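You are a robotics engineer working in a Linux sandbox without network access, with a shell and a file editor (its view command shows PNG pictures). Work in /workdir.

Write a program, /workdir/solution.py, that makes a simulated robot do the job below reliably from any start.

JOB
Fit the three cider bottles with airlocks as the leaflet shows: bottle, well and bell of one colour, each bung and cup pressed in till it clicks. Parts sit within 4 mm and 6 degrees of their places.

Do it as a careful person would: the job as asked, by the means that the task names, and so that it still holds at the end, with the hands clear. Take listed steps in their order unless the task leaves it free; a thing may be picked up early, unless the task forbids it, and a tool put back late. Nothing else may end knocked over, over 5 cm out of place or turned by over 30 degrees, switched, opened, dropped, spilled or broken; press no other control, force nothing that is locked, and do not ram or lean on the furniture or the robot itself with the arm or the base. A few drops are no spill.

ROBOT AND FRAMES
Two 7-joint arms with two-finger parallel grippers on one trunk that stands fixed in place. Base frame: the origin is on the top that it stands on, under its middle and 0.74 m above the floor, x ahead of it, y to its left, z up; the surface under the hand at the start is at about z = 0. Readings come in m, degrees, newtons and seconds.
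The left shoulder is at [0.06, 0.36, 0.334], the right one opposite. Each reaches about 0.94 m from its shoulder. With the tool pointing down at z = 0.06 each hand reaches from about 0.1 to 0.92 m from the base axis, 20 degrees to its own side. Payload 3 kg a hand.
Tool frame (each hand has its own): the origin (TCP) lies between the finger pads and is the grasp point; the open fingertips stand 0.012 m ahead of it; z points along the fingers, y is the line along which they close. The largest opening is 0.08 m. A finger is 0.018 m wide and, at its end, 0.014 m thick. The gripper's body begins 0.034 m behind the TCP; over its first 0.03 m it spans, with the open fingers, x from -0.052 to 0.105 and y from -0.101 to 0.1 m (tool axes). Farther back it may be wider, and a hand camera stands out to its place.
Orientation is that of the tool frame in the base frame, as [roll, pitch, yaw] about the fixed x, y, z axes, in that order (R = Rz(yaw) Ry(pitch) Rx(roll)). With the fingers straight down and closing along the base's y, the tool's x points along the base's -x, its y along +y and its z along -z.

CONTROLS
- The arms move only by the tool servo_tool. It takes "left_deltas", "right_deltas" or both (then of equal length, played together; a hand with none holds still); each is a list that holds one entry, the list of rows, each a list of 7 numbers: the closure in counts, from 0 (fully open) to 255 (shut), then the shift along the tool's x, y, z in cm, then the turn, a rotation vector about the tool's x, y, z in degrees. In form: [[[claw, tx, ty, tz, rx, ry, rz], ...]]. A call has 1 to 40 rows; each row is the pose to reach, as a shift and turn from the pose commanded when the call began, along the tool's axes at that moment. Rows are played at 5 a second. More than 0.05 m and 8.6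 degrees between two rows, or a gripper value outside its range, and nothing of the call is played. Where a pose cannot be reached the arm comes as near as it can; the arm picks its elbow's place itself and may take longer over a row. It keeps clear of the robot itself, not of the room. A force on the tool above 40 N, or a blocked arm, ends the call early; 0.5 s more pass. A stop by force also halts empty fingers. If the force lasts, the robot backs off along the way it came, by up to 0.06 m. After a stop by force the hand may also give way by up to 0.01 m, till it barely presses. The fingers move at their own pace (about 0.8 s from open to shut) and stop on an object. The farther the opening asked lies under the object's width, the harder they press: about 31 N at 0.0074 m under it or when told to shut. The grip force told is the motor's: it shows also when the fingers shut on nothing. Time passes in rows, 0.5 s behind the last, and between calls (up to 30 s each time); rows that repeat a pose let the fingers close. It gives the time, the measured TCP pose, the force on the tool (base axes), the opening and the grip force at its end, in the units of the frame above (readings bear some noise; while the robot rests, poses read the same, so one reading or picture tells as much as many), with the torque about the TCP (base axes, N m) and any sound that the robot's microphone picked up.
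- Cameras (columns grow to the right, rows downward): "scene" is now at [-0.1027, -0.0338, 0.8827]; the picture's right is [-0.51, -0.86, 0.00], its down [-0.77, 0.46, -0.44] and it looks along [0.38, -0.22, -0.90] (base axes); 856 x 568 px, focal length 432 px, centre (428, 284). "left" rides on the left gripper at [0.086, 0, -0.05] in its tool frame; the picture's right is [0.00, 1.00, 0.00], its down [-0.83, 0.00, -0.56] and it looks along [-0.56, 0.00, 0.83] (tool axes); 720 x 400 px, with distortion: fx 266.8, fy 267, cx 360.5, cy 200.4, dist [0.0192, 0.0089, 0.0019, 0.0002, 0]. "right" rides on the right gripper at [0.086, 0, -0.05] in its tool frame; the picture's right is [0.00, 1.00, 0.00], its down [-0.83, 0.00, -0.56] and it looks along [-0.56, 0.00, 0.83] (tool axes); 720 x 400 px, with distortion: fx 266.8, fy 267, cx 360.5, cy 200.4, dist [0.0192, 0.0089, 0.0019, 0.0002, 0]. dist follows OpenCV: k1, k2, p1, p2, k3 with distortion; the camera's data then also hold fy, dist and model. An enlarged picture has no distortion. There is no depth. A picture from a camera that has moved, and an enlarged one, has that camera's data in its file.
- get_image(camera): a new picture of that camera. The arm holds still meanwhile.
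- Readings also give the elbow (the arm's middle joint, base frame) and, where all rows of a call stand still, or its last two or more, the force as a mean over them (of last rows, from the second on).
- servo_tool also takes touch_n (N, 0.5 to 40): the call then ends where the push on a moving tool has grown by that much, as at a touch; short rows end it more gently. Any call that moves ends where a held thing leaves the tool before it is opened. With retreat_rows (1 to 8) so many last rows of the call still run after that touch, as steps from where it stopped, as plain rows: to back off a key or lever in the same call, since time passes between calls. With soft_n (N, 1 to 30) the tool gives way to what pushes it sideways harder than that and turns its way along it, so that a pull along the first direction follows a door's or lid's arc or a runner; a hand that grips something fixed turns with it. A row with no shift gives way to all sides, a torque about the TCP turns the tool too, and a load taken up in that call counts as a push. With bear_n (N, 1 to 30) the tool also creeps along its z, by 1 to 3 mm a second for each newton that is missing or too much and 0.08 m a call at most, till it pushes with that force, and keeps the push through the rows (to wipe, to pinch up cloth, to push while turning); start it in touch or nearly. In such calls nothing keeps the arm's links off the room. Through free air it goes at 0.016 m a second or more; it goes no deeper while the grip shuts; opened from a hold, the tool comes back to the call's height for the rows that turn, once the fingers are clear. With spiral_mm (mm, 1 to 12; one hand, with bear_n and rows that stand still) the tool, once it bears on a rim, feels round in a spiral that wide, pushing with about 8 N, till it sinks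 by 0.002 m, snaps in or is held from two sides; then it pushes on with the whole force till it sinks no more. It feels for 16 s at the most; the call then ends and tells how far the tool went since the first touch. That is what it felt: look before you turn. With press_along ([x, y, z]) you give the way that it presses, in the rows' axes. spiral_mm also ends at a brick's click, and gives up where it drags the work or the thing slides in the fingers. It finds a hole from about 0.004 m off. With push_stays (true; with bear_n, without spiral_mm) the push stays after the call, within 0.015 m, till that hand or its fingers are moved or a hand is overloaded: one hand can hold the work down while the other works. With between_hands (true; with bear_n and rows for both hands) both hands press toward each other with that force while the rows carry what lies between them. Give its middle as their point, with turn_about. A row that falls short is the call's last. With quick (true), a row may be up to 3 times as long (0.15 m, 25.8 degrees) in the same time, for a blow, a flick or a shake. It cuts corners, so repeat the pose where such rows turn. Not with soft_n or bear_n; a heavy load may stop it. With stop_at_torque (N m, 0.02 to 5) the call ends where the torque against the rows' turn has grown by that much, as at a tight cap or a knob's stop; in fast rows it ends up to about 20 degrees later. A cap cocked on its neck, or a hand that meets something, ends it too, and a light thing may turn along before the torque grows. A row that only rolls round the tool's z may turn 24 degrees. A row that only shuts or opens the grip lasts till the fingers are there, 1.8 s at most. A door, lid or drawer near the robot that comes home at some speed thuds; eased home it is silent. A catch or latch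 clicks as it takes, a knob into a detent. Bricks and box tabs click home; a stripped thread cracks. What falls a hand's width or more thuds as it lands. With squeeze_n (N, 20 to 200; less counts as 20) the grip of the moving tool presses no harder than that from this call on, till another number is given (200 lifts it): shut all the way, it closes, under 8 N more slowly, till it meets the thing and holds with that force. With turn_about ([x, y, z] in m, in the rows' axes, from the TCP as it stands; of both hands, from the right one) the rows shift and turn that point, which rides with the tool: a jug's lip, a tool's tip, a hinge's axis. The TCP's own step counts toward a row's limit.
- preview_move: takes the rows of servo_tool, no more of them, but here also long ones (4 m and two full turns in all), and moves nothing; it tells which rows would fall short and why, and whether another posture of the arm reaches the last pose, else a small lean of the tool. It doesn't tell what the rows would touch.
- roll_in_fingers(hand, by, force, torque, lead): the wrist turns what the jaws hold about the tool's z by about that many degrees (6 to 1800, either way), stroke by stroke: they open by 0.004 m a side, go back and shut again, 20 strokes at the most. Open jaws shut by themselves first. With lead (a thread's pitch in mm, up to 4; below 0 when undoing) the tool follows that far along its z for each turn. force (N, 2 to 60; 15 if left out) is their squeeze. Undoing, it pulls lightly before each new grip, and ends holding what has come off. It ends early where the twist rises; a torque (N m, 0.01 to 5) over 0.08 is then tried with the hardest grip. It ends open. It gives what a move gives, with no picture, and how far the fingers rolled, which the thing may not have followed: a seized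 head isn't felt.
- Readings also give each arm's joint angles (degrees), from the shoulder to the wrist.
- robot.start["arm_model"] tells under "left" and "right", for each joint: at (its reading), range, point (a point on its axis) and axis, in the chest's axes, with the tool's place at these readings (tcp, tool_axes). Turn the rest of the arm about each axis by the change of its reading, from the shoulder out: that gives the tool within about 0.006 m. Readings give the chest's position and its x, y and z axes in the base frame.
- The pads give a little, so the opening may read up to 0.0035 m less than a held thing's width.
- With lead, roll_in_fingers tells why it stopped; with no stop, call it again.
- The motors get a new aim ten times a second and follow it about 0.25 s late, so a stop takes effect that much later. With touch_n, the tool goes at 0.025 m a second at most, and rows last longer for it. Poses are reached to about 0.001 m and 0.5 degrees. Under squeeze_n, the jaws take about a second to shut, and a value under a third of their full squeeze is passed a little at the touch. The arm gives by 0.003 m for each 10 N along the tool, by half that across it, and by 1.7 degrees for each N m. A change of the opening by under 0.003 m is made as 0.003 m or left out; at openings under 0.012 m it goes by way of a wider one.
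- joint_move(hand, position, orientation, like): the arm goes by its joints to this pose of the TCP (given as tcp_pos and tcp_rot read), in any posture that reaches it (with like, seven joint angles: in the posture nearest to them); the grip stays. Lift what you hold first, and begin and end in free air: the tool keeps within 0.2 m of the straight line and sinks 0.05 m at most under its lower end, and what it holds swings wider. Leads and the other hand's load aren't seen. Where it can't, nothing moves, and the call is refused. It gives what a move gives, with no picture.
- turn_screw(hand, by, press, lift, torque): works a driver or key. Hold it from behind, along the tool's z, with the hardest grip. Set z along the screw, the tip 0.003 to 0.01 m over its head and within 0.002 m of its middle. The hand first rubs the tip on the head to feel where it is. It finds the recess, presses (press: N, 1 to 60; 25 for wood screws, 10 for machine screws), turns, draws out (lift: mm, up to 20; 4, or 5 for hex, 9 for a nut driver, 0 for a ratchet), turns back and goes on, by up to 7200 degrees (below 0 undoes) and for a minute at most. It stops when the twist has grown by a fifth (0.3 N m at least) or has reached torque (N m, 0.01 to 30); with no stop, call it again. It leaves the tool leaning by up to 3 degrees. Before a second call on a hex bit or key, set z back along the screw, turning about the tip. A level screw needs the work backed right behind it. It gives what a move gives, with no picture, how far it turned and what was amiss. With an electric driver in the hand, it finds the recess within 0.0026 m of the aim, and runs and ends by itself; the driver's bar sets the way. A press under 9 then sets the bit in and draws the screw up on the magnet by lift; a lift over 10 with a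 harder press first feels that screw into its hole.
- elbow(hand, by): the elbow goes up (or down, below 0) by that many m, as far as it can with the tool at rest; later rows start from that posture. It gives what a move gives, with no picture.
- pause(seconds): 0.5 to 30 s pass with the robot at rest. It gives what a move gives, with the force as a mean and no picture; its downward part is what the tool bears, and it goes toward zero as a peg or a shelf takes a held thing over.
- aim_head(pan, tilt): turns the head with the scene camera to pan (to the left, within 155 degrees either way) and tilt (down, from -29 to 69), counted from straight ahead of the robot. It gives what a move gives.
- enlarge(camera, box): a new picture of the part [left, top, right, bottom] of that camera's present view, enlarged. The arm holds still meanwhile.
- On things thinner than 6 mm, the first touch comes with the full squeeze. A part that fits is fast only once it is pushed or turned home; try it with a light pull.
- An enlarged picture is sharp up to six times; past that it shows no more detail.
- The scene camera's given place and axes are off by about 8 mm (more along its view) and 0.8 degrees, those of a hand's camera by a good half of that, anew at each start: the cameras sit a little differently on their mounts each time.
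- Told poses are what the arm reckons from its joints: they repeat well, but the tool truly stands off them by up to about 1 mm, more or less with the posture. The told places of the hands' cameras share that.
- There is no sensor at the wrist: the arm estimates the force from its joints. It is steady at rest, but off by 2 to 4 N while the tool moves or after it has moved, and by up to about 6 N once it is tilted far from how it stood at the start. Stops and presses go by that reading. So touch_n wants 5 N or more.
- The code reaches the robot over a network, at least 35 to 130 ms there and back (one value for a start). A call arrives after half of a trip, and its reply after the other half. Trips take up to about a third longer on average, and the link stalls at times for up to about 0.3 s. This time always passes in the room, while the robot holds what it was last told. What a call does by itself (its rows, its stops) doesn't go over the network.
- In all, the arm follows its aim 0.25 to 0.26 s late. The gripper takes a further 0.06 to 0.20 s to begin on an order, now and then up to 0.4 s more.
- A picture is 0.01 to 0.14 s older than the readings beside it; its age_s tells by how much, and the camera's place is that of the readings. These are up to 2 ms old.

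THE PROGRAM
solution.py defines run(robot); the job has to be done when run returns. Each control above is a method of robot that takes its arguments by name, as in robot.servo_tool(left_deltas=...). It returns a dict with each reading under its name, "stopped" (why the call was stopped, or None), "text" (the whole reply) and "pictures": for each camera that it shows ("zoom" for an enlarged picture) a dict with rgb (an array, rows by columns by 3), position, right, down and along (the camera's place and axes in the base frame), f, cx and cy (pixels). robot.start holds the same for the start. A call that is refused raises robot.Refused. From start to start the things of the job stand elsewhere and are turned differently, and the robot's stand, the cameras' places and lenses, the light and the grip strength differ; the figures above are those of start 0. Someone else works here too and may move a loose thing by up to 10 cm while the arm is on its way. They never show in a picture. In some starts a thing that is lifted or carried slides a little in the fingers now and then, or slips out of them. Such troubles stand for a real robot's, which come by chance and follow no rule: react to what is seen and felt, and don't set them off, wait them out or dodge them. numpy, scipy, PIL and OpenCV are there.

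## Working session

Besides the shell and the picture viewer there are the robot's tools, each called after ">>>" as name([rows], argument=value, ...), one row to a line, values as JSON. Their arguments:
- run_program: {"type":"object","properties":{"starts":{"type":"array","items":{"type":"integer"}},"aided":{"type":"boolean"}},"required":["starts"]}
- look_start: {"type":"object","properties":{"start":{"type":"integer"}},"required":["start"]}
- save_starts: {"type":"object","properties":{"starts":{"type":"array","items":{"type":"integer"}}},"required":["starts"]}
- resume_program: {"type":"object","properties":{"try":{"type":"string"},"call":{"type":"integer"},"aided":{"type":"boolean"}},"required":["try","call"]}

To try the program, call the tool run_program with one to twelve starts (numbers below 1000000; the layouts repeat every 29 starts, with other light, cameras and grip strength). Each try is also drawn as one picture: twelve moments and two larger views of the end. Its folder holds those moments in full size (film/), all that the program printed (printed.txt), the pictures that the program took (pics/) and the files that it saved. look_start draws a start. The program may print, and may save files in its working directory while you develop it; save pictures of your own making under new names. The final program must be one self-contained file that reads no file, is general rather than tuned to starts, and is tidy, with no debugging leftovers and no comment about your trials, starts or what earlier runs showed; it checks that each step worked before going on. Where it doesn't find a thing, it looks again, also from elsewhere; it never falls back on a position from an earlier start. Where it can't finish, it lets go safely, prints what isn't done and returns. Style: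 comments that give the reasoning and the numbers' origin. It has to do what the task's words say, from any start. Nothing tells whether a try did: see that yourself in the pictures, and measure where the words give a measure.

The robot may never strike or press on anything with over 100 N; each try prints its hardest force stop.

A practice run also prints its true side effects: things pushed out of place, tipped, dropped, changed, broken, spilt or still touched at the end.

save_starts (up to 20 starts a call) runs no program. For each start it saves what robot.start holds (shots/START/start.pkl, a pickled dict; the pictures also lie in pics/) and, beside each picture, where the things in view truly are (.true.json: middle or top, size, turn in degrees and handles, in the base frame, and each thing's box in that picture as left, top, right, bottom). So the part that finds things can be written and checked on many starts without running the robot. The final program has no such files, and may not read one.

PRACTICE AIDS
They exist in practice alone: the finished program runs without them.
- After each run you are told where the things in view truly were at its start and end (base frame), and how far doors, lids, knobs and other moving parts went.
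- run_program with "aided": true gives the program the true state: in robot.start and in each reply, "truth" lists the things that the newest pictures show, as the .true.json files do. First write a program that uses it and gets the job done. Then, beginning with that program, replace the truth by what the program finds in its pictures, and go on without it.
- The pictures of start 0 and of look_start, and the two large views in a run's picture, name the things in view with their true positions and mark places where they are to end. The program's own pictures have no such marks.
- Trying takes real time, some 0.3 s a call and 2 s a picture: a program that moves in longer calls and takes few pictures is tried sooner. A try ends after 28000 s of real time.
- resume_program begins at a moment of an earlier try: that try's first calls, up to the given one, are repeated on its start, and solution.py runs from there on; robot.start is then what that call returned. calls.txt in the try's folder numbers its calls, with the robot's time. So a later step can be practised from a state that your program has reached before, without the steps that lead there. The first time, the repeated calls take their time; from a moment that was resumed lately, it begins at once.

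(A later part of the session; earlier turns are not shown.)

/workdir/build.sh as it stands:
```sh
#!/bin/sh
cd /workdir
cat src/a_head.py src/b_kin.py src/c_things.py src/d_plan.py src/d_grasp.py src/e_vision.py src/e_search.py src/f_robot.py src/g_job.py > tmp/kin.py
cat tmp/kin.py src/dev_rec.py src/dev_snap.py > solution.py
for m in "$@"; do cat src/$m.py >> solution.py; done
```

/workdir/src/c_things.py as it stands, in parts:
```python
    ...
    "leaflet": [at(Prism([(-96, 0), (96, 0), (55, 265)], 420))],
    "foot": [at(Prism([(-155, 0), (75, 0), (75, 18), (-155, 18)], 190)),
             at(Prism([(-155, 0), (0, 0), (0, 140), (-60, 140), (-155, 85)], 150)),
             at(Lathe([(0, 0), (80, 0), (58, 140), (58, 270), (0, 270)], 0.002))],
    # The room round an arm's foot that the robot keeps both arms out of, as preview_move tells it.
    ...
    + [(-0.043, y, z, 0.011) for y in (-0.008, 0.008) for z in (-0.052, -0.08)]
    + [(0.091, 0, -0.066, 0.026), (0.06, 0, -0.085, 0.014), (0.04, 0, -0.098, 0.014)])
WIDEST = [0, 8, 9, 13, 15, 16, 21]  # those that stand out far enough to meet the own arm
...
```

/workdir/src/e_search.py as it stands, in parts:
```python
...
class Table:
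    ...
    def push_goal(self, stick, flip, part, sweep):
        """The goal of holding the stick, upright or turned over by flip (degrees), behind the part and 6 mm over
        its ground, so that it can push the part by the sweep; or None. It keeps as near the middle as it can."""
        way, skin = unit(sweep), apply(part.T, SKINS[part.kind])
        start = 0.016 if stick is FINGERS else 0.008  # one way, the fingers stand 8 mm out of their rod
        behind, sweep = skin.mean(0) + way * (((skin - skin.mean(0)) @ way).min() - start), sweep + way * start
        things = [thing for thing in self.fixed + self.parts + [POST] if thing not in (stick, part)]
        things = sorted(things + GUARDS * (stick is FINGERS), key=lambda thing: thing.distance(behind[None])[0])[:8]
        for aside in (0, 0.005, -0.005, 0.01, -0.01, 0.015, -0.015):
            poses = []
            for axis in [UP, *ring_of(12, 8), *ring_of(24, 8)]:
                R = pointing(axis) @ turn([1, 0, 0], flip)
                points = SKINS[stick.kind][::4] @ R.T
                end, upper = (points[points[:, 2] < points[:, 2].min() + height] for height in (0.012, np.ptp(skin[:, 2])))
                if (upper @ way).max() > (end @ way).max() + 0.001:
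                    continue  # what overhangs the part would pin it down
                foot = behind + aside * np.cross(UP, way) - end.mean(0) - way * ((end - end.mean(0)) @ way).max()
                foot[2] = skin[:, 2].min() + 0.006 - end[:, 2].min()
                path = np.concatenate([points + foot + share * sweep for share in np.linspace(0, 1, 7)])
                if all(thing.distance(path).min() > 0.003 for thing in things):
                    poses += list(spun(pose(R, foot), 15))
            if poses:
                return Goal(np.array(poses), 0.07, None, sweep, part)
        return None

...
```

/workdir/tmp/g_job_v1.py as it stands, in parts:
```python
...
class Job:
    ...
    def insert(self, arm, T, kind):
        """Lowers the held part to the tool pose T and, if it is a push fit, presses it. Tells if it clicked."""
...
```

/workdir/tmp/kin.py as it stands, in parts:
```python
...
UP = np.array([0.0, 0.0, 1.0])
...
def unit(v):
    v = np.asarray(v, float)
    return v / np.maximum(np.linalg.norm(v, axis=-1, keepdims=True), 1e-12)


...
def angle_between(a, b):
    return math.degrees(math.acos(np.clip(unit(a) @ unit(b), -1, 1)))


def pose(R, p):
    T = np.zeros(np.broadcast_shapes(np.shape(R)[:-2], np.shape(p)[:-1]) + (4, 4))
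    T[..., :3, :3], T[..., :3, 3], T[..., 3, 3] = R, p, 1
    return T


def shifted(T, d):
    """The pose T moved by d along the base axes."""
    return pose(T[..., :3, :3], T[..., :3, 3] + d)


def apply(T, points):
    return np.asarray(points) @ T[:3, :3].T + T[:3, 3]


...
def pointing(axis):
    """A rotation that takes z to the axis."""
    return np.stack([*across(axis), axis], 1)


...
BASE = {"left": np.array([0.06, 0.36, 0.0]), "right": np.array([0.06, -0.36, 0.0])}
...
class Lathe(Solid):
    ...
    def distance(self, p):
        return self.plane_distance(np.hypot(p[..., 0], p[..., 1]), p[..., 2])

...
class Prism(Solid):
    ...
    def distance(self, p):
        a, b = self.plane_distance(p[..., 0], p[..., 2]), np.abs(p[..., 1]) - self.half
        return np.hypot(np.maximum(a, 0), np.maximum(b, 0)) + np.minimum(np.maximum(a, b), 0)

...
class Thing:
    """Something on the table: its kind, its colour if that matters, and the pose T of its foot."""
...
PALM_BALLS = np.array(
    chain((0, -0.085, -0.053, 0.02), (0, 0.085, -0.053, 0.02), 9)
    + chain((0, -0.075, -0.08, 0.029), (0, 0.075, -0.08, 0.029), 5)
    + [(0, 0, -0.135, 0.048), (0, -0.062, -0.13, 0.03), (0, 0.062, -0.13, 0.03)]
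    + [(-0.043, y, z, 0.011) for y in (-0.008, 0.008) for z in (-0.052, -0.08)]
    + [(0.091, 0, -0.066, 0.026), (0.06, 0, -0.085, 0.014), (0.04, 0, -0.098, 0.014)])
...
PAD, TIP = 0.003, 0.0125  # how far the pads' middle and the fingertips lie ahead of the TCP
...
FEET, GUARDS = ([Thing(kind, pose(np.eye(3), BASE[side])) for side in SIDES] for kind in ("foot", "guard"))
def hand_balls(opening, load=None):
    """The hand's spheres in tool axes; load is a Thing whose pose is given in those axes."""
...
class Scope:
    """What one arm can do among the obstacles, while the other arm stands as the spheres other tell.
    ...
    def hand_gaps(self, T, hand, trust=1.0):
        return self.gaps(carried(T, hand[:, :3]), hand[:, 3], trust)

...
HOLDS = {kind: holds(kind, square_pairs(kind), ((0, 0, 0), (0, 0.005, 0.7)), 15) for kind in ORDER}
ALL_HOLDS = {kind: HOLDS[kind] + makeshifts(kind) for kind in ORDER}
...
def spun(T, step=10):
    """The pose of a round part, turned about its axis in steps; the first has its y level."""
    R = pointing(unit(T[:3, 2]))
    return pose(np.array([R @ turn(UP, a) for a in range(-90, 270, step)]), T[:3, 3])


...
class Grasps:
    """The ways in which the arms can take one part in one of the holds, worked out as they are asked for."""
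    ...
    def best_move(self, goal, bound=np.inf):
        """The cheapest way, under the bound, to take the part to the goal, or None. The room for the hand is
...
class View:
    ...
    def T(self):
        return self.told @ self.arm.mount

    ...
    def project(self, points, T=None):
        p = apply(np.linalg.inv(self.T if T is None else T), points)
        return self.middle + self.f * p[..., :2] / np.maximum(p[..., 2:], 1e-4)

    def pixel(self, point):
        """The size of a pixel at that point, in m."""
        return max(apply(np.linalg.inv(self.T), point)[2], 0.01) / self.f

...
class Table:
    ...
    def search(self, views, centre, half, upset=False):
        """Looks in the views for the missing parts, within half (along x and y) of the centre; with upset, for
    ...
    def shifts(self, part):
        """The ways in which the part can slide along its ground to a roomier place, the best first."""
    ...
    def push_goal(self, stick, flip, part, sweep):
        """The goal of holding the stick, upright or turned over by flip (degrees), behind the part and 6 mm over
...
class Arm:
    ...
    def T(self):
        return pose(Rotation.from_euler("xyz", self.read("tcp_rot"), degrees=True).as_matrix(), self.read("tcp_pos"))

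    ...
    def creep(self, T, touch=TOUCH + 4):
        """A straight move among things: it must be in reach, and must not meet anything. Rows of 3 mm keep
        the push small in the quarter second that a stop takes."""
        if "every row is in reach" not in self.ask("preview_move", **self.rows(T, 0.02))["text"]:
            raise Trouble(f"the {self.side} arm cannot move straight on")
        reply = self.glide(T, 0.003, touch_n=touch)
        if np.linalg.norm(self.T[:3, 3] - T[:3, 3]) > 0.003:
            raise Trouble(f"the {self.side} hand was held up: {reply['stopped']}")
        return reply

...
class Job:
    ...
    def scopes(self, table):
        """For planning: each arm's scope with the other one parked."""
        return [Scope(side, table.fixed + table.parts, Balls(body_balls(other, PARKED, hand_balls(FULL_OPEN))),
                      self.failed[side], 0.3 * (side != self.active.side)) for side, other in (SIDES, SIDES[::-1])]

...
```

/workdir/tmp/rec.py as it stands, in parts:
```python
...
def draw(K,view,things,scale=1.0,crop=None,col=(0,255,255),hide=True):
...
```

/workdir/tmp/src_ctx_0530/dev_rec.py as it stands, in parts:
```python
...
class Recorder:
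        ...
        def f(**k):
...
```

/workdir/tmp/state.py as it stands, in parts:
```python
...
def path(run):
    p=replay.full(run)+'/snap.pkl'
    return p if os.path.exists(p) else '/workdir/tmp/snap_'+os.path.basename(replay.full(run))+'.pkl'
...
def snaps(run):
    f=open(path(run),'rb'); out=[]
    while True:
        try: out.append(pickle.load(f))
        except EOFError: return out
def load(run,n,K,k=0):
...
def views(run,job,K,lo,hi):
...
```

View /workdir/tmp/m.jpg

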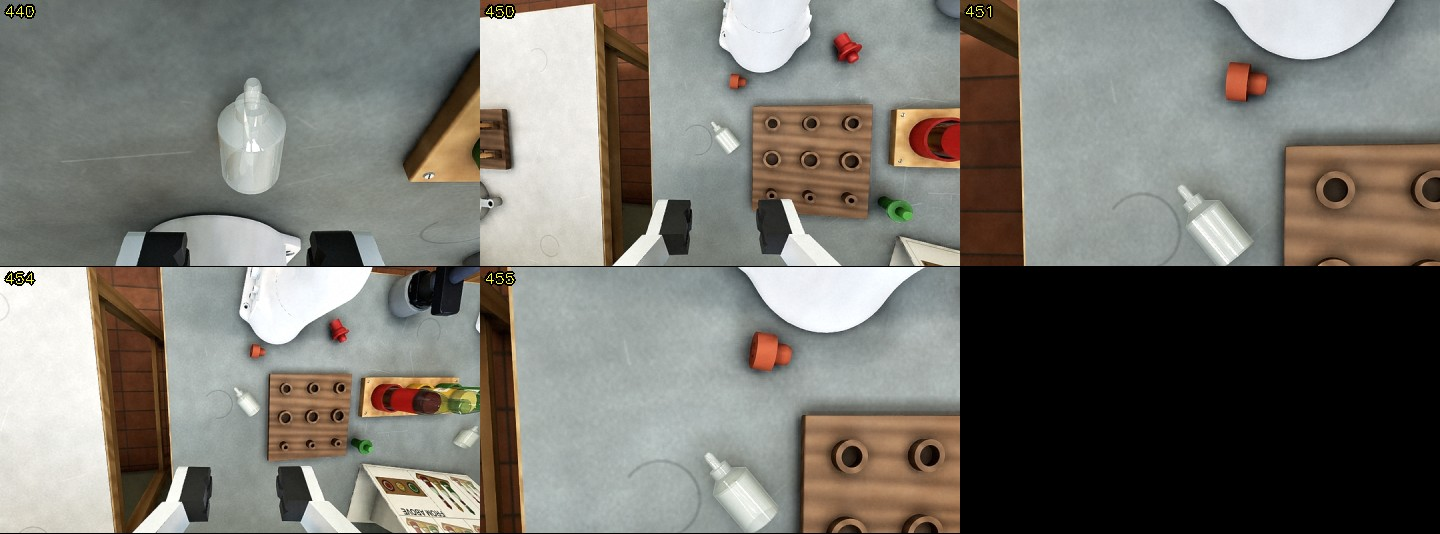

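```bash
cd /workdir/tmp; export OMP_NUM_THREADS=1 OPENBLAS_NUM_THREADS=1; grep -n "def ring_of" -A5 ../src/e_search.py; grep -n "^RESTS\|^SET_DOWN" -B2 -A2 ../src/e_search.py; cat > d28.py <<'E'
import sys,time; sys.path.insert(0,'/workdir/tmp')
import kin as K, numpy as np, state
from kin import *
np.set_printoptions(precision=3,suppress=True)
def sl(T): return round(math.degrees(math.atan2(T[0, 2], -T[2, 2]))), round(1000 * apply(np.linalg.inv(T), PAD * UP)[2], 1)
S=state.snaps('035_start349'); print([(s['n'],s['tag'][:10]) for s in S if s['n']>=388 and s['tag'] not in('held','relocate')][:8])
for n,tag in((388,'move'),(455,'no way')):
  X=[x for x in S if x['n']>=n]; k=[i for i,s in enumerate(X) if s['tag'].startswith(tag)][0]
  j=state.load('035_start349',n,K,k); t=j.table
  if not any(p.kind=='bung' for p in t.loose): t.loose.append(Thing('bung',pose(pointing(np.array([0,-1.,0])),[.15,-.396,.0155])))
  b=next(p for p in t.loose if p.kind=='bung'); print(b.centre,b.axis,[(str(p),p.centre) for p in t.loose])
  sw=t.shifts(b); print(len(sw))
  sc=j.scopes(t); sticks=[Grasps(sc,s,HOLDS) for s in t.loose if s.kind=='cup'][:1]
  for s in sw[:14]:
    t0=time.time(); o=[]
    for flip in(180,0):
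      g=t.push_goal(sticks[0].part,flip,b,s); m=g and sticks[0].best_move(g,30)
      o.append((g and len(g.poses)//24,m and (round(m.cost,1),m.side)))
    print(s,o,round(time.time()-t0))
E
python d28.py
```

```text
116:def ring_of(tilt, count):
117-    return [turn(UP, 360 * k / count) @ turn([0, 1, 0], tilt) @ UP for k in range(count)]
118-
119-
120-# Directions that a part's axis may have, some 20 degrees apart.
121-AXES = np.array([axis for tilt, count in ((0, 1), (30, 9), (50, 14), (68, 18), (90, 18), (110, 18), (130, 14),
123-TURNS = np.array([pointing(axis) for axis in AXES])
124-# The tilts at which a part lies still on flat ground.
125:RESTS = {"bottle": (0, 90), "bung": (0, 65, 90, 180), "bell": (0, 77, 128, 180), "cup": (63, 90, 180)}
126-SKINS = {kind: SOLIDS[kind][0][0].skin(0.0022) for kind in (*ORDER, "fingers")}
127-
--
198-
199-# The tilts from which a part may be set down: upright if the hand can, else such that it comes to lie on its side.
200:SET_DOWN = {"bottle": [(0,)], "bung": [(0,), (90, 110)], "bell": [(0,), (77, 92)], "cup": [(90,)]}
201-
202-
[(388, 'proud'), (388, 'move'), (440, 'hunt'), (455, 'no way is '), (455, 'hunt'), (463, 'no way is '), (463, 'hunt'), (476, 'no way is ')]
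snapshot 388 move
[ 0.174 -0.336  0.016] [ 0. -0.  1.] [('green bell', array([ 0.401, -0.113,  0.028])), ('red bell', array([ 0.175, -0.172,  0.028])), ('bung', array([ 0.174, -0.336,  0.016])), ('cup', array([0.405, 0.157, 0.019])), ('yellow bell', array([0.251, 0.55 , 0.028])), ('cup', array([0.399, 0.279, 0.019])), ('cup', array([ 0.268, -0.445,  0.019]))]
10
[ 0.014 -0.109  0.   ] [(6, (np.float64(6.4), 'right')), (1, (np.float64(8.9), 'left'))] 9
[ 0.028 -0.106  0.   ] [(2, (np.float64(7.4), 'right')), (1, (np.float64(9.0), 'left'))] 5
[-0.   -0.11  0.  ] [(10, (np.float64(7.3), 'right')), (1, (np.float64(9.9), 'left'))] 11
[ 0.042 -0.102  0.   ] [(None, None), (1, (np.float64(10.7), 'left'))] 2
[-0.014 -0.109  0.   ] [(6, (np.float64(8.4), 'right')), (1, None)] 7
[-0.01  -0.079  0.   ] [(6, (np.float64(8.1), 'right')), (1, None)] 7
[-0.   -0.08  0.  ] [(10, (np.float64(7.2), 'right')), (1, (np.float64(9.4), 'left'))] 11
[ 0.01  -0.079  0.   ] [(6, (np.float64(6.9), 'right')), (1, (np.float64(8.7), 'left'))] 7
[-0.021 -0.077  0.   ] [(None, None), (2, None)] 2
[ 0.021 -0.077  0.   ] [(2, (np.float64(7.2), 'right')), (1, (np.float64(9.1), 'left'))] 4
snapshot 455 no way is found to take a bung
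[ 0.15  -0.412  0.015] [ 0. -1.  0.] [('green bell', array([ 0.401, -0.113,  0.028])), ('red bell', array([ 0.175, -0.172,  0.028])), ('yellow bell', array([0.251, 0.55 , 0.028])), ('cup', array([0.397, 0.281, 0.019])), ('cup', array([ 0.268, -0.445,  0.019])), ('cup', array([0.275, 0.326, 0.019])), ('bung', array([ 0.15 , -0.412,  0.015]))]
22
[ 0.035 -0.035  0.   ] [(None, None), (None, None)] 0
[ 0.04 -0.03  0.  ] [(None, None), (None, None)] 0
[ 0.043 -0.025  0.   ] [(None, None), (None, None)] 0
[ 0.015 -0.026  0.   ] [(None, None), (None, None)] 0
[ 0.018 -0.024  0.   ] [(None, None), (None, None)] 0
[ 0.021 -0.021  0.   ] [(None, None), (None, None)] 0
[ 0.046 -0.019  0.   ] [(None, None), (None, None)] 0
[ 0.024 -0.018  0.   ] [(None, None), (None, None)] 0
[ 0.011 -0.028  0.   ] [(None, None), (None, None)] 0
[ 0.026 -0.015  0.   ] [(None, None), (None, None)] 0
[ 0.008 -0.029  0.   ] [(None, None), (None, None)] 0
[ 0.028 -0.011  0.   ] [(None, None), (None, None)] 0
[ 0.048 -0.013  0.   ] [(None, None), (None, None)] 0
[ 0.074 -0.031  0.   ] [(None, None), (None, None)] 0
```

```bash
cd /workdir/tmp; export OMP_NUM_THREADS=1 OPENBLAS_NUM_THREADS=1; cat > d29.py <<'E'
import sys,time; sys.path.insert(0,'/workdir/tmp')
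import kin as K, numpy as np, state
from kin import *
np.set_printoptions(precision=1,suppress=True,linewidth=200)
def sl(T): return round(math.degrees(math.atan2(T[0, 2], -T[2, 2]))), round(1000 * apply(np.linalg.inv(T), PAD * UP)[2], 1)
j=state.load('035_start349',388,K,1); t=j.table
b=next(p for p in t.loose if p.kind=='bung'); t.loose=[b]
sc=Scope(None,t.fixed,None); names=['post','gL','gR']+[x.kind for x in t.fixed]+['table','wall']
R=[]
for h in ALL_HOLDS['bung']:
    if h.pinch: continue
    T=spun(b.T,5)@np.linalg.inv(h.T); G=np.min([sc.hand_gaps(T,hand_balls(h.width+m),2) for m in(0,.007)],0); k=G.min(1).argmax()
    R.append((G[k].min(),sl(h.T),h.width,names[G[k].argmin()],G[k]*1000,T[k,:3,2]*100,h.cost))
for r in sorted(R,key=lambda r:-r[0])[:10]: print(round(r[0]*1000,1),r[1],round(r[2],3),r[3],r[4][[2,5,7,8]],r[5],round(r[6],1))
E
python d29.py; sed -n 1,33p ../src/p10.py; ls ../runs/022_start146/ ; head -c 1500 ../runs/022_start146/printed.txt
```

```text
snapshot 388 move
-2.0 (60, np.float64(32.5)) 0.031 board [ 2.  -2.  24.7 24.3] [-78.5 -36.6 -50. ] 3.6
-2.0 (60, np.float64(32.5)) 0.031 board [ 2.  -2.  24.7 24.3] [-78.5 -36.6 -50. ] 5.4
-3.9 (45, np.float64(26.6)) 0.035 board [ 0.  -3.9 27.5  0.8] [-78.5   1.  -62. ] 3.3
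-5.0 (-30, np.float64(24.0)) 0.031 gR [-5.  -2.  25.3 25.3] [-48.3 -12.9 -86.6] 3.2
-5.0 (-30, np.float64(27.5)) 0.031 gR [-5.   1.  25.9 32.3] [-48.3 -12.9 -86.6] 3.7
-5.0 (60, np.float64(30.8)) 0.031 gR [-5.  -4.  18.5 21. ] [-78.5 -36.6 -50. ] 3.9
-5.0 (60, np.float64(34.3)) 0.031 gR [-5.  -2.3 20.  28. ] [-78.5 -36.6 -50. ] 5.9
-5.0 (-22, np.float64(23.5)) 0.035 gR [-5.  -0.6 22.2 -4.6] [-55.4  19.4 -81. ] 2.4
-5.0 (-30, np.float64(25.7)) 0.035 gR [-5.  -2.  23.2 -0.7] [-61.2  22.1 -75.9] 3.5
-5.0 (60, np.float64(30.0)) 0.031 board [-3.  -5.  19.8 19.3] [-78.5 -36.6 -50. ] 1.4


def run(robot):
    import json
    job = Job(robot); rng = np.random.default_rng(1); out = open('probe.jsonl', 'w')
    def rows(arm, Ts):
        r = []
        for T in Ts:
            D = np.linalg.inv(arm.T) @ T
            r.append([arm.claw] + np.r_[D[:3, 3] * 100, Rotation.from_matrix(D[:3, :3]).as_rotvec(degrees=True)].tolist())
        return {f'{arm.side}_deltas': [r]}
    for side, base, n in (('left', 'right', 260), ('right', 'right', 200), ('left', 'post', 100)):
        arm = job.arms[side]; job.use(arm)
        c = BASE[base] if base in BASE else np.zeros(3)
        home = pose(turn(UP, 180) @ turn([1, 0, 0], 180), c + [0.3, 0.1 if side == 'left' else 0, 0.36])
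        i, cost, (q,) = job.scope(arm).reach(home[None]); job.go(arm, q[np.argmin(cost)])
        for opening in (0.08, 0.035):
            arm.grip(opening); k = 0
            body = FEET[base] if base in BASE else POST
            while k < n // 2:
                az = rng.uniform(-30, 110) if side == 'left' and base == 'right' else rng.uniform(-110, 110)
                out_ = turn(UP, az) @ [1, 0, 0]
                p = c + out_ * rng.uniform(0.07, 0.2) + UP * (rng.uniform(0.012, 0.04) if rng.random() < 0.7 else rng.uniform(0.04, 0.17))
                R = turn(np.cross(UP, turn(UP, rng.normal(0, 45)) @ out_), rng.uniform(0, 70)) @ turn(UP, rng.uniform(0, 360)) @ turn([1, 0, 0], 180)
                T = pose(R, p); hand = hand_balls(opening); pts = apply(T, hand[:, :3])
                gap = (body.distance(pts) - hand[:, 3]).min()
                if not -0.005 < gap < 0.04 or (pts[:, 2] - hand[:, 3]).min() < 0: continue
                S = Scope(side, [], Balls([(0, 0, 9, 0.01)]))
                if not np.isfinite(posture_cost(postures(side, T, np.arange(-200, 115, 9.0)))).any(): continue
                try: text = robot.preview_move(**rows(arm, [shifted(T, 0.13 * out_ + 0.1 * UP), shifted(T, 0.08 * out_), T]))['text']
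                except robot.Refused as e: text = 'REFUSED ' + str(e)
                k += 1
                out.write(json.dumps(dict(side=side, base=base, w=opening, T=T.tolist(), gap=gap, q=arm.q.tolist(), qo=job.other(arm).q.tolist(), text=text)) + '\n'); out.flush()
calls.txt
film
film.png
pics
printed.txt
probe.jsonl
solution.py
```

```bash
cd /workdir/tmp; export OMP_NUM_THREADS=1 OPENBLAS_NUM_THREADS=1; cat > d30.py <<'E'
import sys,json,glob,collections,re; sys.path.insert(0,'/workdir/tmp')
import kin as K, numpy as np
from kin import *
np.set_printoptions(precision=1,suppress=True,linewidth=200)
D=[json.loads(l) for f in glob.glob('/workdir/runs/*/probe.jsonl') for l in open(f)]
D=[d for d in D if d.get('base')=='right' and 'T' in d]
print(len(D),collections.Counter(re.sub(r'[-\d.]+','#',d['text'])[:150] for d in D).most_common(7))
print([d['text'] for d in D if 'every' not in d['text']][:2])
n=len(PALM_BALLS); grp={'bar1':range(9),'bar2':range(9,14),'flange':range(14,17),'box':range(17,21),'cam':range(21,24),'tips':[n+k+o for k in range(18) for o in(0,20)],'roots':[n+k+o for k in(18,19) for o in(0,20)]}
G=[]
for d in D:
    h=hand_balls(d['w']); p=apply(np.array(d['T']),h[:,:3]); g=GUARDS[1].distance(p)-h[:,3]
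    G.append([1000*g[list(ix)].min() for ix in grp.values()])
G=np.array(G); ok=np.array(['every row' in d['text'] for d in D]); side=np.array([d['side'] for d in D])
bad=np.array(['own' in d['text'] or 'robot' in d['text'] for d in D])
for k,name in enumerate(grp):
    print(name,'ok lowest',np.sort(G[ok,k])[:7])
    oth=np.delete(G,k,1).min(1)>6
    print('    fails only by it',np.sort(G[~ok&oth&(G[:,k]<12),k])[::-1][:14])
E
python d30.py
```

```text
460 [('every row is in reach', 117), ("left hand would fall short: row # (row #: the arm would meet the robot's body; short by # m and # degrees; no clear posture reaches the last pose from", 62), ("right hand would fall short: row # (row #: the arm would meet the robot's body; short by # m and # degrees; no clear posture reaches the last pose fro", 39), ('left hand would fall short: row #, #, # (row #: the arm would meet the other arm; short by # m and # degrees; no clear posture reaches the last pose f', 31), ('right hand would fall short: row # (row #: joint # at its end (# is at the shoulder); short by # m and # degrees; no clear posture reaches the last po', 30), ("left hand would fall short: row #, #, # (row #: the arm would meet the robot's body; short by # m and # degrees; no clear posture reaches the last pos", 20), ('left hand would fall short: row # (row #: the arm would meet the other arm; short by # m and # degrees; no clear posture reaches the last pose from he', 17)]
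['left hand would fall short: row 1, 2, 3 (row 1: joint 7 at its end (1 is at the shoulder); short by 0.006 m and 3.0 degrees; no clear posture reaches the last pose from here)', "left hand would fall short: row 3 (row 3: the arm would meet the robot's body; short by 0.01 m and 0.0 degrees; no clear posture reaches the last pose from here)"]
bar1 ok lowest [-15. -12.  -9.  -9.  -6.  -4.  -4.]
    fails only by it [11.6 11.3 10.7 10.4 10.3 10.3 10.1 10.1  8.   6.9  4. ]
bar2 ok lowest [-13.  -6.  -3.  -1.   1.   1.   1.]
    fails only by it [11.7 11.5 11.2 10.4 10.2  9.5  9.5  8.5  8.3  8.   7.7  7.6  7.6  7.3]
flange ok lowest [-9.1 -1.3  0.2  3.8  4.8  5.   5.6]
    fails only by it [11.9  8.5  6.5  5.7  5.1]
box ok lowest [-2.  3.  3.  3.  5.  6.  6.]
    fails only by it [  6.   6.   5.   4.   3.   2.   0.  -3. -10.]
cam ok lowest [-23.7 -20.  -19.  -14.  -14.  -14.  -13. ]
    fails only by it [ 10.6   9.4   9.2   9.2   6.    4.3   4.2   4.2   4.    2.2  -3.   -6.   -6.  -10. ]
tips ok lowest [-18.  -15.3 -15.  -11.   -8.   -7.   -7. ]
    fails only by it [ 9.   6.7  5.2  2.  -1.  -1.  -5.5 -6.  -7.  -8. ]
roots ok lowest [-1.   2.   2.4  3.   6.   7.   8. ]
    fails only by it []
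```

```bash
cd /workdir/tmp; export OMP_NUM_THREADS=1 OPENBLAS_NUM_THREADS=1; cat >> d30.py <<'E'
print()
B=[]
for d in D:
    m=re.search(r"short: row 3 \(row 3: the arm would meet the robot's body; short by ([\d.]+) m and ([\d.]+)",d['text'])
    if m:
        T=np.array(d['T']); o=unit((T[:3,3]-BASE['right'])*[1,1,0]); T=shifted(T,o*float(m.group(1)))
        h=hand_balls(d['w']); p=apply(T,h[:,:3]); g=GUARDS[1].distance(p)-h[:,3]; k=g.argmin()
        name=next(nm for nm,ix in grp.items() if k in ix); rel=p[k]-BASE['right']
        B.append((name,round(1000*g[k],1),d['side'][0],d['w'],float(m.group(1)),round(np.degrees(np.arctan2(rel[1],rel[0]))),round(1000*rel[2]),round(angle_between(T[:3,2],-UP))))
for b in sorted(B): print(*b,end=' | ')
E
python d30.py | tail -1 | fold -w 200
```

```text
bar1 -14.0 l 0.08 0.024 70 227 26 | bar1 -9.0 r 0.08 0.036 -63 97 24 | bar1 -8.0 r 0.08 0.034 -42 97 26 | bar1 -7.0 r 0.035 0.039 -28 123 40 | bar1 -5.0 r 0.08 0.031 32 74 17 | bar1 -4.0 l 0.035 0.046
 -1 133 11 | bar1 -4.0 l 0.08 0.039 26 92 9 | bar1 -4.0 r 0.035 0.01 -15 113 24 | bar1 -3.0 l 0.035 0.009 14 114 34 | bar1 -3.0 r 0.035 0.039 -22 164 57 | bar1 -3.0 r 0.035 0.041 -7 105 21 | bar1 -2.0
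 l 0.08 0.027 8 105 7 | bar1 -2.0 r 0.08 0.008 13 110 22 | bar1 -1.0 l 0.035 0.006 58 31 38 | bar1 -0.7 r 0.035 0.039 36 171 61 | bar1 -0.4 l 0.035 0.024 6 155 26 | bar1 -0.2 l 0.08 0.01 67 164 27 | b
ar1 0.0 l 0.08 0.013 53 79 4 | bar1 1.0 l 0.08 0.01 63 144 32 | bar1 1.0 l 0.08 0.035 23 99 18 | bar1 1.0 r 0.035 0.025 56 129 32 | bar1 1.0 r 0.08 0.037 27 96 26 | bar1 1.2 l 0.035 0.028 66 153 12 | 
bar1 2.0 l 0.08 0.03 69 106 32 | bar1 2.0 r 0.035 0.005 14 89 32 | bar1 3.0 l 0.08 0.049 65 140 38 | bar1 3.0 r 0.035 0.016 72 146 39 | bar1 13.6 l 0.08 0.039 83 104 17 | bar2 -2.0 l 0.035 0.015 41 13
1 20 | bar2 1.0 l 0.08 0.01 18 141 5 | bar2 1.0 r 0.08 0.023 45 96 18 | bar2 1.1 l 0.035 0.036 49 126 23 | bar2 1.1 r 0.08 0.039 44 102 7 | bar2 1.2 l 0.035 0.024 63 122 20 | bar2 1.7 l 0.035 0.018 38
 137 15 | bar2 1.8 l 0.035 0.006 19 119 16 | bar2 2.8 l 0.08 0.02 72 160 13 | box -2.0 l 0.08 0.012 27 91 18 | box -2.0 r 0.08 0.031 -14 95 33 | box 1.0 l 0.035 0.032 36 90 24 | box 1.0 l 0.035 0.044 
61 148 42 | box 1.0 l 0.08 0.023 61 93 9 | box 2.0 l 0.035 0.005 49 98 26 | box 2.0 l 0.035 0.012 54 109 31 | box 2.0 l 0.035 0.015 67 83 15 | box 30.9 r 0.035 0.069 -62 93 35 | box 46.6 r 0.08 0.078 
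-74 127 24 | cam -30.0 l 0.035 0.011 74 187 34 | cam -17.0 r 0.08 0.017 -47 131 44 | cam -13.0 r 0.035 0.028 -25 147 44 | cam -12.0 r 0.08 0.018 -24 128 23 | cam -11.0 l 0.035 0.005 71 127 35 | cam -1
1.0 l 0.035 0.019 13 261 42 | cam -10.3 l 0.035 0.021 72 163 48 | cam -10.0 l 0.035 0.007 44 142 49 | cam -10.0 l 0.035 0.013 3 146 55 | cam -9.0 l 0.08 0.011 48 147 39 | cam -8.0 l 0.035 0.016 59 95 
4 | cam -8.0 l 0.08 0.004 21 140 57 | cam -8.0 l 0.08 0.006 38 126 27 | cam -8.0 l 0.08 0.026 36 94 4 | cam -7.0 l 0.08 0.011 19 96 9 | cam -7.0 l 0.08 0.015 15 116 14 | cam -7.0 r 0.035 0.023 80 127 
23 | cam -7.0 r 0.08 0.028 21 101 6 | cam -6.0 r 0.035 0.039 43 139 26 | cam -4.7 l 0.035 0.027 43 160 48 | cam -4.0 l 0.08 0.043 54 115 39 | cam -1.1 l 0.08 0.021 10 179 64 | cam 2.9 l 0.035 0.04 38 
157 38 | cam 4.2 r 0.08 0.029 76 123 24 | flange -4.7 l 0.035 0.021 37 154 7 | flange 1.1 l 0.08 0.009 72 160 9 | tips -17.6 r 0.08 0.019 -130 157 55 | tips -13.0 r 0.035 0.026 -75 127 56 | tips -10.0
 r 0.08 0.03 -61 111 63 | tips -9.0 r 0.08 0.005 -58 74 43 | tips -7.0 r 0.08 0.036 73 166 48 | tips -5.0 r 0.035 0.005 -25 70 56 | tips -2.0 r 0.035 0.004 -7 55 56 | tips -1.8 l 0.035 0.004 16 162 58
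 | tips -1.2 l 0.035 0.034 74 161 65 | tips -1.0 l 0.035 0.022 24 120 31 | tips -1.0 l 0.035 0.046 9 143 50 | tips -1.0 r 0.035 0.009 0 87 57 | tips -1.0 r 0.08 0.029 -1 37 31 | tips -1.0 r 0.08 0.03 
-7 130 46 | tips 0.0 l 0.035 0.008 17 142 68 | tips 0.0 r 0.08 0.045 23 133 68 | tips 1.0 l 0.035 0.015 69 37 67 | tips 1.0 l 0.08 0.015 26 52 69 | tips 1.0 l 0.08 0.04 24 125 41 | tips 1.0 l 0.08 0.0
44 43 121 57 | tips 1.0 l 0.08 0.044 87 91 66 | tips 1.0 l 0.08 0.046 44 82 69 | tips 1.0 r 0.035 0.03 26 115 63 | tips 1.0 r 0.08 0.007 39 111 54 | tips 1.0 r 0.08 0.011 75 132 55 | tips 1.4 l 0.08 0
.019 64 152 34 | tips 2.0 l 0.08 0.01 76 103 53 | tips 2.0 r 0.08 0.034 23 127 51 | tips 3.0 l 0.08 0.033 49 89 59 | tips 43.7 l 0.035 0.06 78 163 48 | 
```

```bash
cd /workdir/tmp; export OMP_NUM_THREADS=1 OPENBLAS_NUM_THREADS=1; cat >> d30.py <<'E'
print(); print('FIT')
P=[]
for d in D:
    m=re.search(r"short: row 3 \(row 3: the arm would meet the robot's body; short by ([\d.]+) m and ([\d.]+)",d['text'])
    if m:
        T=np.array(d['T']); o=unit((T[:3,3]-BASE['right'])*[1,1,0]); P.append((shifted(T,o*float(m.group(1))),d['w'],d['side']))
def gap(T,w,x,cam=None):
    h=hand_balls(w); h[21]=[x[2],0,x[3],x[4]]; p=apply(T,h[:,:3])-BASE['right']-[x[0],x[1],0]
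    r=np.interp(p[:,2],[.15,.175],[x[5],x[5]-.009]); g=np.hypot(p[:,0],p[:,1])-r-h[:,3]
    return g.min(),g.argmin()
from scipy.optimize import least_squares
x=least_squares(lambda x:[1000*gap(T,w,x)[0] for T,w,s in P],[0,0,.091,-.066,.026,.106],loss='cauchy',f_scale=1.5,x_scale=.001).x
print(np.round(x*1000,1))
for T,w,s in P:
    g,k=gap(T,w,x)
    if k==21:
        o=unit((BASE['right']-apply(T,PALM_BALLS[21,:3]))*[1,1,0])@T[:3,:3]; print(round(1000*g,1),s[0],np.round(o*100),round(1000*apply(T,PALM_BALLS[21,:3])[2]),end=' | ')
print(); print(np.sort([1000*gap(T,w,x)[0] for T,w,s in P]).round(0))
E
python d30.py | sed -n '/FIT/,$p' | fold -w 200
```

```text
FIT
[  3.9   6.6  75.7 -82.1  -2.9  99.2]

[-15. -10.  -8.  -6.  -5.  -4.  -4.  -4.  -3.  -3.  -3.  -3.  -3.  -3.  -3.  -2.  -2.  -2.  -2.  -2.  -1.  -1.  -1.  -1.  -1.  -1.  -1.  -1.  -1.  -1.  -0.  -0.  -0.  -0.  -0.  -0.  -0.  -0.  -0.
  -0.  -0.  -0.  -0.  -0.  -0.  -0.  -0.  -0.   0.   0.   0.   0.   0.   0.   0.   0.   0.   0.   1.   1.   1.   1.   1.   1.   1.   1.   1.   1.   1.   1.   1.   1.   1.   1.   1.   1.   2.   2.
   2.   2.   2.   3.   3.   4.   5.   8.  10.  20.  24.  26.  27.  31.  32.  35.  35.  35.  36.  38.  38.  53.  58.  64.  79.]
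```

```bash
cd /workdir/tmp; export OMP_NUM_THREADS=1 OPENBLAS_NUM_THREADS=1; cat >> d30.py <<'E'
print('CAM')
x0=np.array([x[0],x[1],.091,-.066,.026,x[5]]); C=[(T,w,s) for T,w,s in P if gap(T,w,x0)[1]==21]
rows=[]
for T,w,s in C:
    c=apply(T,PALM_BALLS[21,:3]); o=unit((BASE['right']+[x[0],x[1],0]-c)*[1,1,0])@T[:3,:3]
    rows.append((round(np.degrees(np.arctan2(o[2],o[0]))),round(np.degrees(np.arcsin(o[1]))),round(1000*c[2]),round(26+1000*gap(T,w,x0)[0],1),s[0]))
for r in sorted(rows): print(r)
E
python d30.py | sed -n '/CAM/,$p' | tr '\n' ' ' | fold -w 200
```

```text
CAM (4, -1, 94, np.float64(16.8), 'l') (8, -62, 95, np.float64(16.5), 'l') (10, -55, 101, np.float64(19.4), 'r') (13, -45, 96, np.float64(18.8), 'l') (17, 33, 116, np.float64(19.0), 'l') (24, -26, 128
, np.float64(18.8), 'r') (25, 18, 123, np.float64(32.4), 'r') (25, 21, 139, np.float64(18.1), 'r') (29, -24, 126, np.float64(16.5), 'l') (30, -44, 127, np.float64(18.2), 'r') (36, -13, 127, np.float64
(13.6), 'l') (39, 18, 147, np.float64(15.2), 'l') (40, -44, 147, np.float64(17.8), 'r') (40, 32, 261, np.float64(15.4), 'l') (49, -7, 142, np.float64(14.8), 'l') (52, -25, 163, np.float64(15.2), 'l') 
(52, -11, 278, np.float64(17.9), 'r') (53, 20, 146, np.float64(17.7), 'l') (54, -34, 160, np.float64(21.0), 'l') (54, -14, 140, np.float64(18.1), 'l') (61, -50, 187, np.float64(-5.9), 'l') (76, -50, 1
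15, np.float64(19.8), 'l') 
```

```bash
cd /workdir; sed -i 's/\[(0.091, 0, -0.066, 0.026), (0.06/[(0.091, 0, -0.07, 0.022), (0.06/' src/c_things.py; ./build.sh dev_main; cd tmp; export OMP_NUM_THREADS=1 OPENBLAS_NUM_THREADS=1; python d29.py | head -6; python d27.py
```

```text
snapshot 388 move
-2.0 (60, np.float64(32.5)) 0.031 board [ 2.  -2.  24.7 24.3] [-78.5 -36.6 -50. ] 3.6
-2.0 (60, np.float64(32.5)) 0.031 board [ 2.  -2.  24.7 24.3] [-78.5 -36.6 -50. ] 5.4
-3.9 (45, np.float64(26.6)) 0.035 board [ 1.  -3.9 29.1  0.8] [-78.5   1.  -62. ] 3.3
-4.0 (52, np.float64(29.5)) 0.031 gR [-4.   0.5 22.6 36.6] [-71.9 -33.5 -60.9] 3.2
-4.0 (52, np.float64(33.0)) 0.031 gR [-4.   0.7 24.2 43.6] [-71.9 -33.5 -60.9] 5.2
snapshot 65 move
first 0 0 reachable 0
first 1 0 reachable 0
snapshot 182 move
before bottles 0 0 reachable 0
before bottles 1 0 reachable 0
snapshot 388 move
after 0 0 reachable 0
after 1 0 reachable 0
```

```bash
cd /workdir/tmp; export OMP_NUM_THREADS=1 OPENBLAS_NUM_THREADS=1; cat > d31.py <<'E'
import sys,time,pickle; sys.path.insert(0,'/workdir/tmp')
import kin as K, numpy as np, state, rec, cv2
from kin import *
run='035_start349'; j=state.load(run,0,K); ims=[]; c=np.array([.08,-.36,0.0])
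for v in state.views(run,j,K,1,64)+state.views(run,j,K,450,500):
    uv=v.project(c[None]+[[0.05,0,0]])[0]
    if v.wide and 60<uv[0]<660 and 40<uv[1]<380 and len(ims)<6:
        im=rec.draw(K,v,[],450,(c,.16)); u0=v.project(c[None])[0]; h=.16/v.pixel(c); f=lambda P:((v.project(P)-(u0-h))*450/(2*h))
        for P,col in ((np.array([[.08*np.cos(a),.08*np.sin(a),0] for a in np.arange(0,6.3,.2)]),(0,255,255)),(np.array([[x,y,0] for x in np.arange(-.155,.076,.01) for y in(-.095,.095)]),(255,0,255)),(np.array([[.01,y,0] for y in np.arange(-.095,.096,.01)]),(0,0,255))):
            for p in f(P+BASE['right']): cv2.circle(im,tuple(int(a) for a in p),1,col,-1)
        cv2.putText(im,str(v.n),(3,14),0,.5,(0,255,255),1); ims.append(cv2.resize(im,(450,450)))
ims+=[0*ims[0]]*(-len(ims)%3)
cv2.imwrite('m.jpg',np.vstack([np.hstack(ims[k:k+3]) for k in range(0,len(ims),3)]))
E
python d31.py
```

```text
snapshot 65 move
```

View /workdir/tmp/m.jpg

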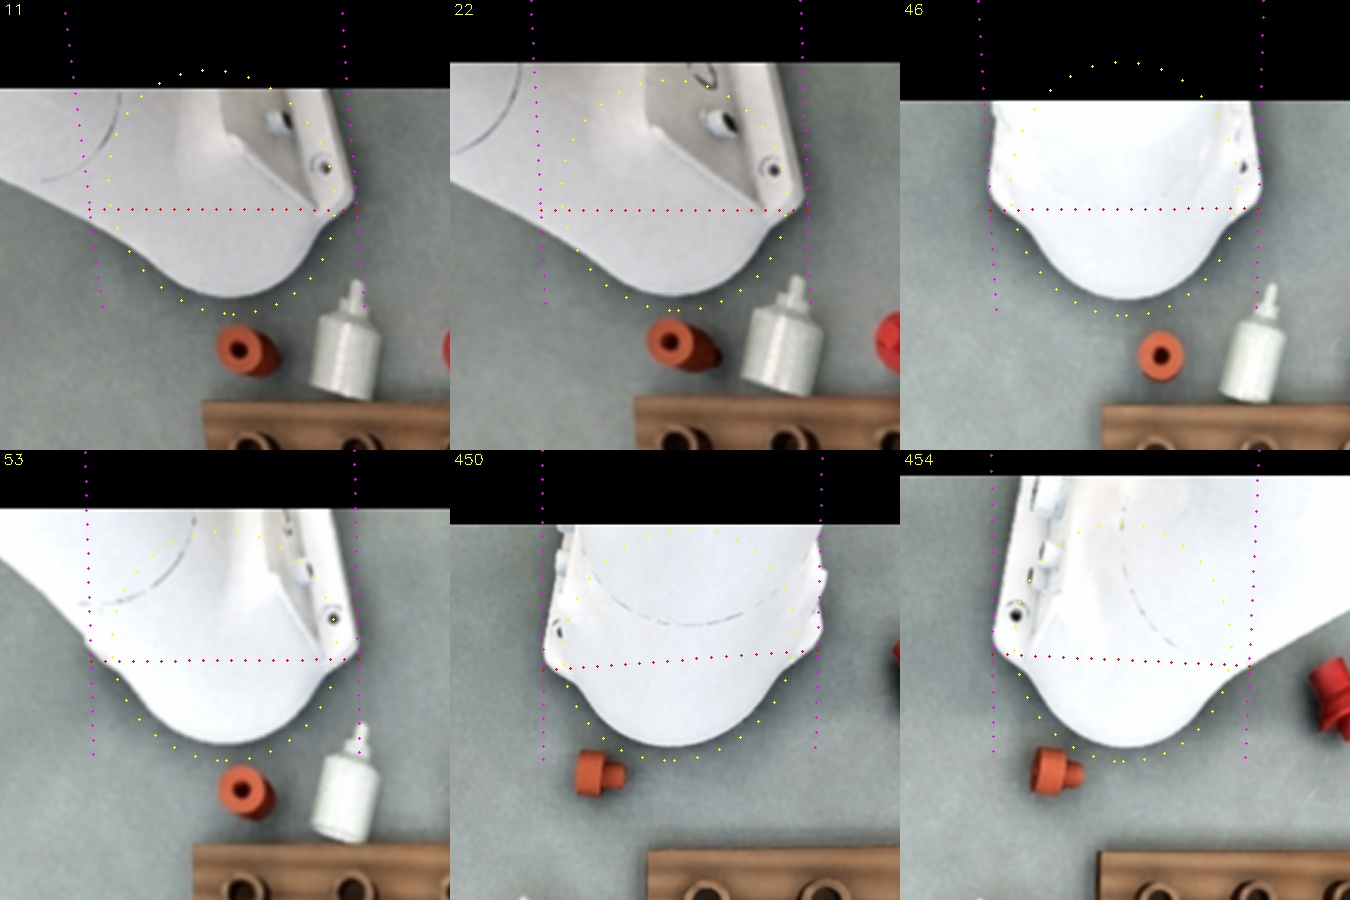

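```bash
cd /workdir; sed -i 's/(75, 0), (75, 18), (-155, 18)\], 190)/(14, 0), (14, 18), (-155, 18)], 190)/; s/Lathe(\[(0, 0), (80, 0), (58, 140)/Lathe([(0, 0), (72, 0), (58, 140)/' src/c_things.py; ./build.sh dev_main; cd tmp; export OMP_NUM_THREADS=1 OPENBLAS_NUM_THREADS=1; sed -i 's/for s in sw\[:14\]/for s in sw[:30]/; s/for n,tag in((388,.move.),(455,.no way.))/for n,tag in((455,"no way"),)/' d28.py; python d28.py | tail -32 | sed 's/np.float64//g'; grep -n "FEET\|\.fixed" ../src/e_search.py | head -30
```

```text
[(388, 'proud'), (388, 'move'), (440, 'hunt'), (455, 'no way is '), (455, 'hunt'), (463, 'no way is '), (463, 'hunt'), (476, 'no way is ')]
snapshot 455 no way is found to take a bung
[ 0.15  -0.412  0.015] [ 0. -1.  0.] [('green bell', array([ 0.401, -0.113,  0.028])), ('red bell', array([ 0.175, -0.172,  0.028])), ('yellow bell', array([0.251, 0.55 , 0.028])), ('cup', array([0.397, 0.281, 0.019])), ('cup', array([ 0.268, -0.445,  0.019])), ('cup', array([0.275, 0.326, 0.019])), ('bung', array([ 0.15 , -0.412,  0.015]))]
23
[ 0.035 -0.035  0.   ] [(None, None), (None, None)] 0
[ 0.04 -0.03  0.  ] [(None, None), (None, None)] 0
[ 0.043 -0.025  0.   ] [(None, None), (None, None)] 0
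[ 0.015 -0.026  0.   ] [(None, None), (None, None)] 0
[ 0.018 -0.024  0.   ] [(None, None), (None, None)] 0
[ 0.011 -0.028  0.   ] [(None, None), (1, None)] 2
[ 0.008 -0.029  0.   ] [(None, None), (1, None)] 1
[ 0.021 -0.021  0.   ] [(None, None), (None, None)] 0
[ 0.004 -0.03   0.   ] [(4, None), (1, None)] 4
[ 0.046 -0.019  0.   ] [(None, None), (None, None)] 0
[-0.   -0.03  0.  ] [(7, None), (1, None)] 6
[ 0.024 -0.018  0.   ] [(None, None), (None, None)] 0
[-0.004 -0.03   0.   ] [(7, None), (1, None)] 6
[-0.008 -0.029  0.   ] [(8, None), (2, None)] 7
[-0.011 -0.028  0.   ] [(7, None), (2, None)] 7
[-0.015 -0.026  0.   ] [(7, ((11.7), 'left')), (1, None)] 6
[ 0.026 -0.015  0.   ] [(None, None), (None, None)] 0
[-0.018 -0.024  0.   ] [(6, None), (1, None)] 6
[-0.035 -0.035  0.   ] [(3, None), (1, None)] 4
[-0.021 -0.021  0.   ] [(3, None), (1, None)] 4
[ 0.048 -0.013  0.   ] [(None, None), (None, None)] 0
[ 0.028 -0.011  0.   ] [(None, None), (None, None)] 0
[ 0.074 -0.031  0.   ] [(None, None), (None, None)] 0
292:        self.rack, self.colours, self.fixed = rack, colours, [rack, leaflet, board, *FEET]
298:        return self.fixed[1]
302:        return self.fixed[2]
333:        return self.fixed + [part for part in self.parts if part.kind == "bottle"]
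347:                self.fixed[self.fixed.index(thing)] = pushed
355:            part, support = refine(guess, views, self.fixed)
357:            score *= 1 if steady(part, self.fixed + self.parts) else 0.5
437:        things = self.fixed + self.parts + [Thing("bottle", self.seat("bottle", colour)[0]) for colour in COLOURS]
446:        things = [thing for thing in self.fixed + self.parts + [POST] if thing is not part]
465:        things = [thing for thing in self.fixed + self.parts + [POST] if thing not in (stick, part)]
```

```bash
cd /workdir; sed -i 's/for axis in \[UP, \*ring_of(12, 8), \*ring_of(24, 8)\]:/for axis in [UP, *ring_of(14, 8), *ring_of(28, 8), *ring_of(45, 12)]:/' src/e_search.py; ./build.sh dev_main; cd tmp; export OMP_NUM_THREADS=1 OPENBLAS_NUM_THREADS=1; sed -i 's/for s in sw\[:30\]/for s in sw[:16]/' d28.py; python d28.py | tail -16 | sed 's/np.float64//g'
```

```text
[ 0.035 -0.035  0.   ] [(None, None), (None, None)] 0
[ 0.04 -0.03  0.  ] [(None, None), (None, None)] 0
[ 0.043 -0.025  0.   ] [(None, None), (None, None)] 0
[ 0.015 -0.026  0.   ] [(None, None), (None, None)] 0
[ 0.018 -0.024  0.   ] [(None, None), (None, None)] 0
[ 0.011 -0.028  0.   ] [(None, None), (2, None)] 3
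[ 0.008 -0.029  0.   ] [(None, None), (2, None)] 2
[ 0.021 -0.021  0.   ] [(None, None), (None, None)] 0
[ 0.004 -0.03   0.   ] [(2, None), (2, None)] 3
[ 0.046 -0.019  0.   ] [(None, None), (None, None)] 0
[-0.   -0.03  0.  ] [(5, None), (2, None)] 5
[ 0.024 -0.018  0.   ] [(None, None), (None, None)] 0
[-0.004 -0.03   0.   ] [(6, None), (5, None)] 6
[-0.008 -0.029  0.   ] [(8, None), (5, None)] 8
[-0.011 -0.028  0.   ] [(7, None), (5, None)] 7
[-0.015 -0.026  0.   ] [(7, None), (5, None)] 7
```

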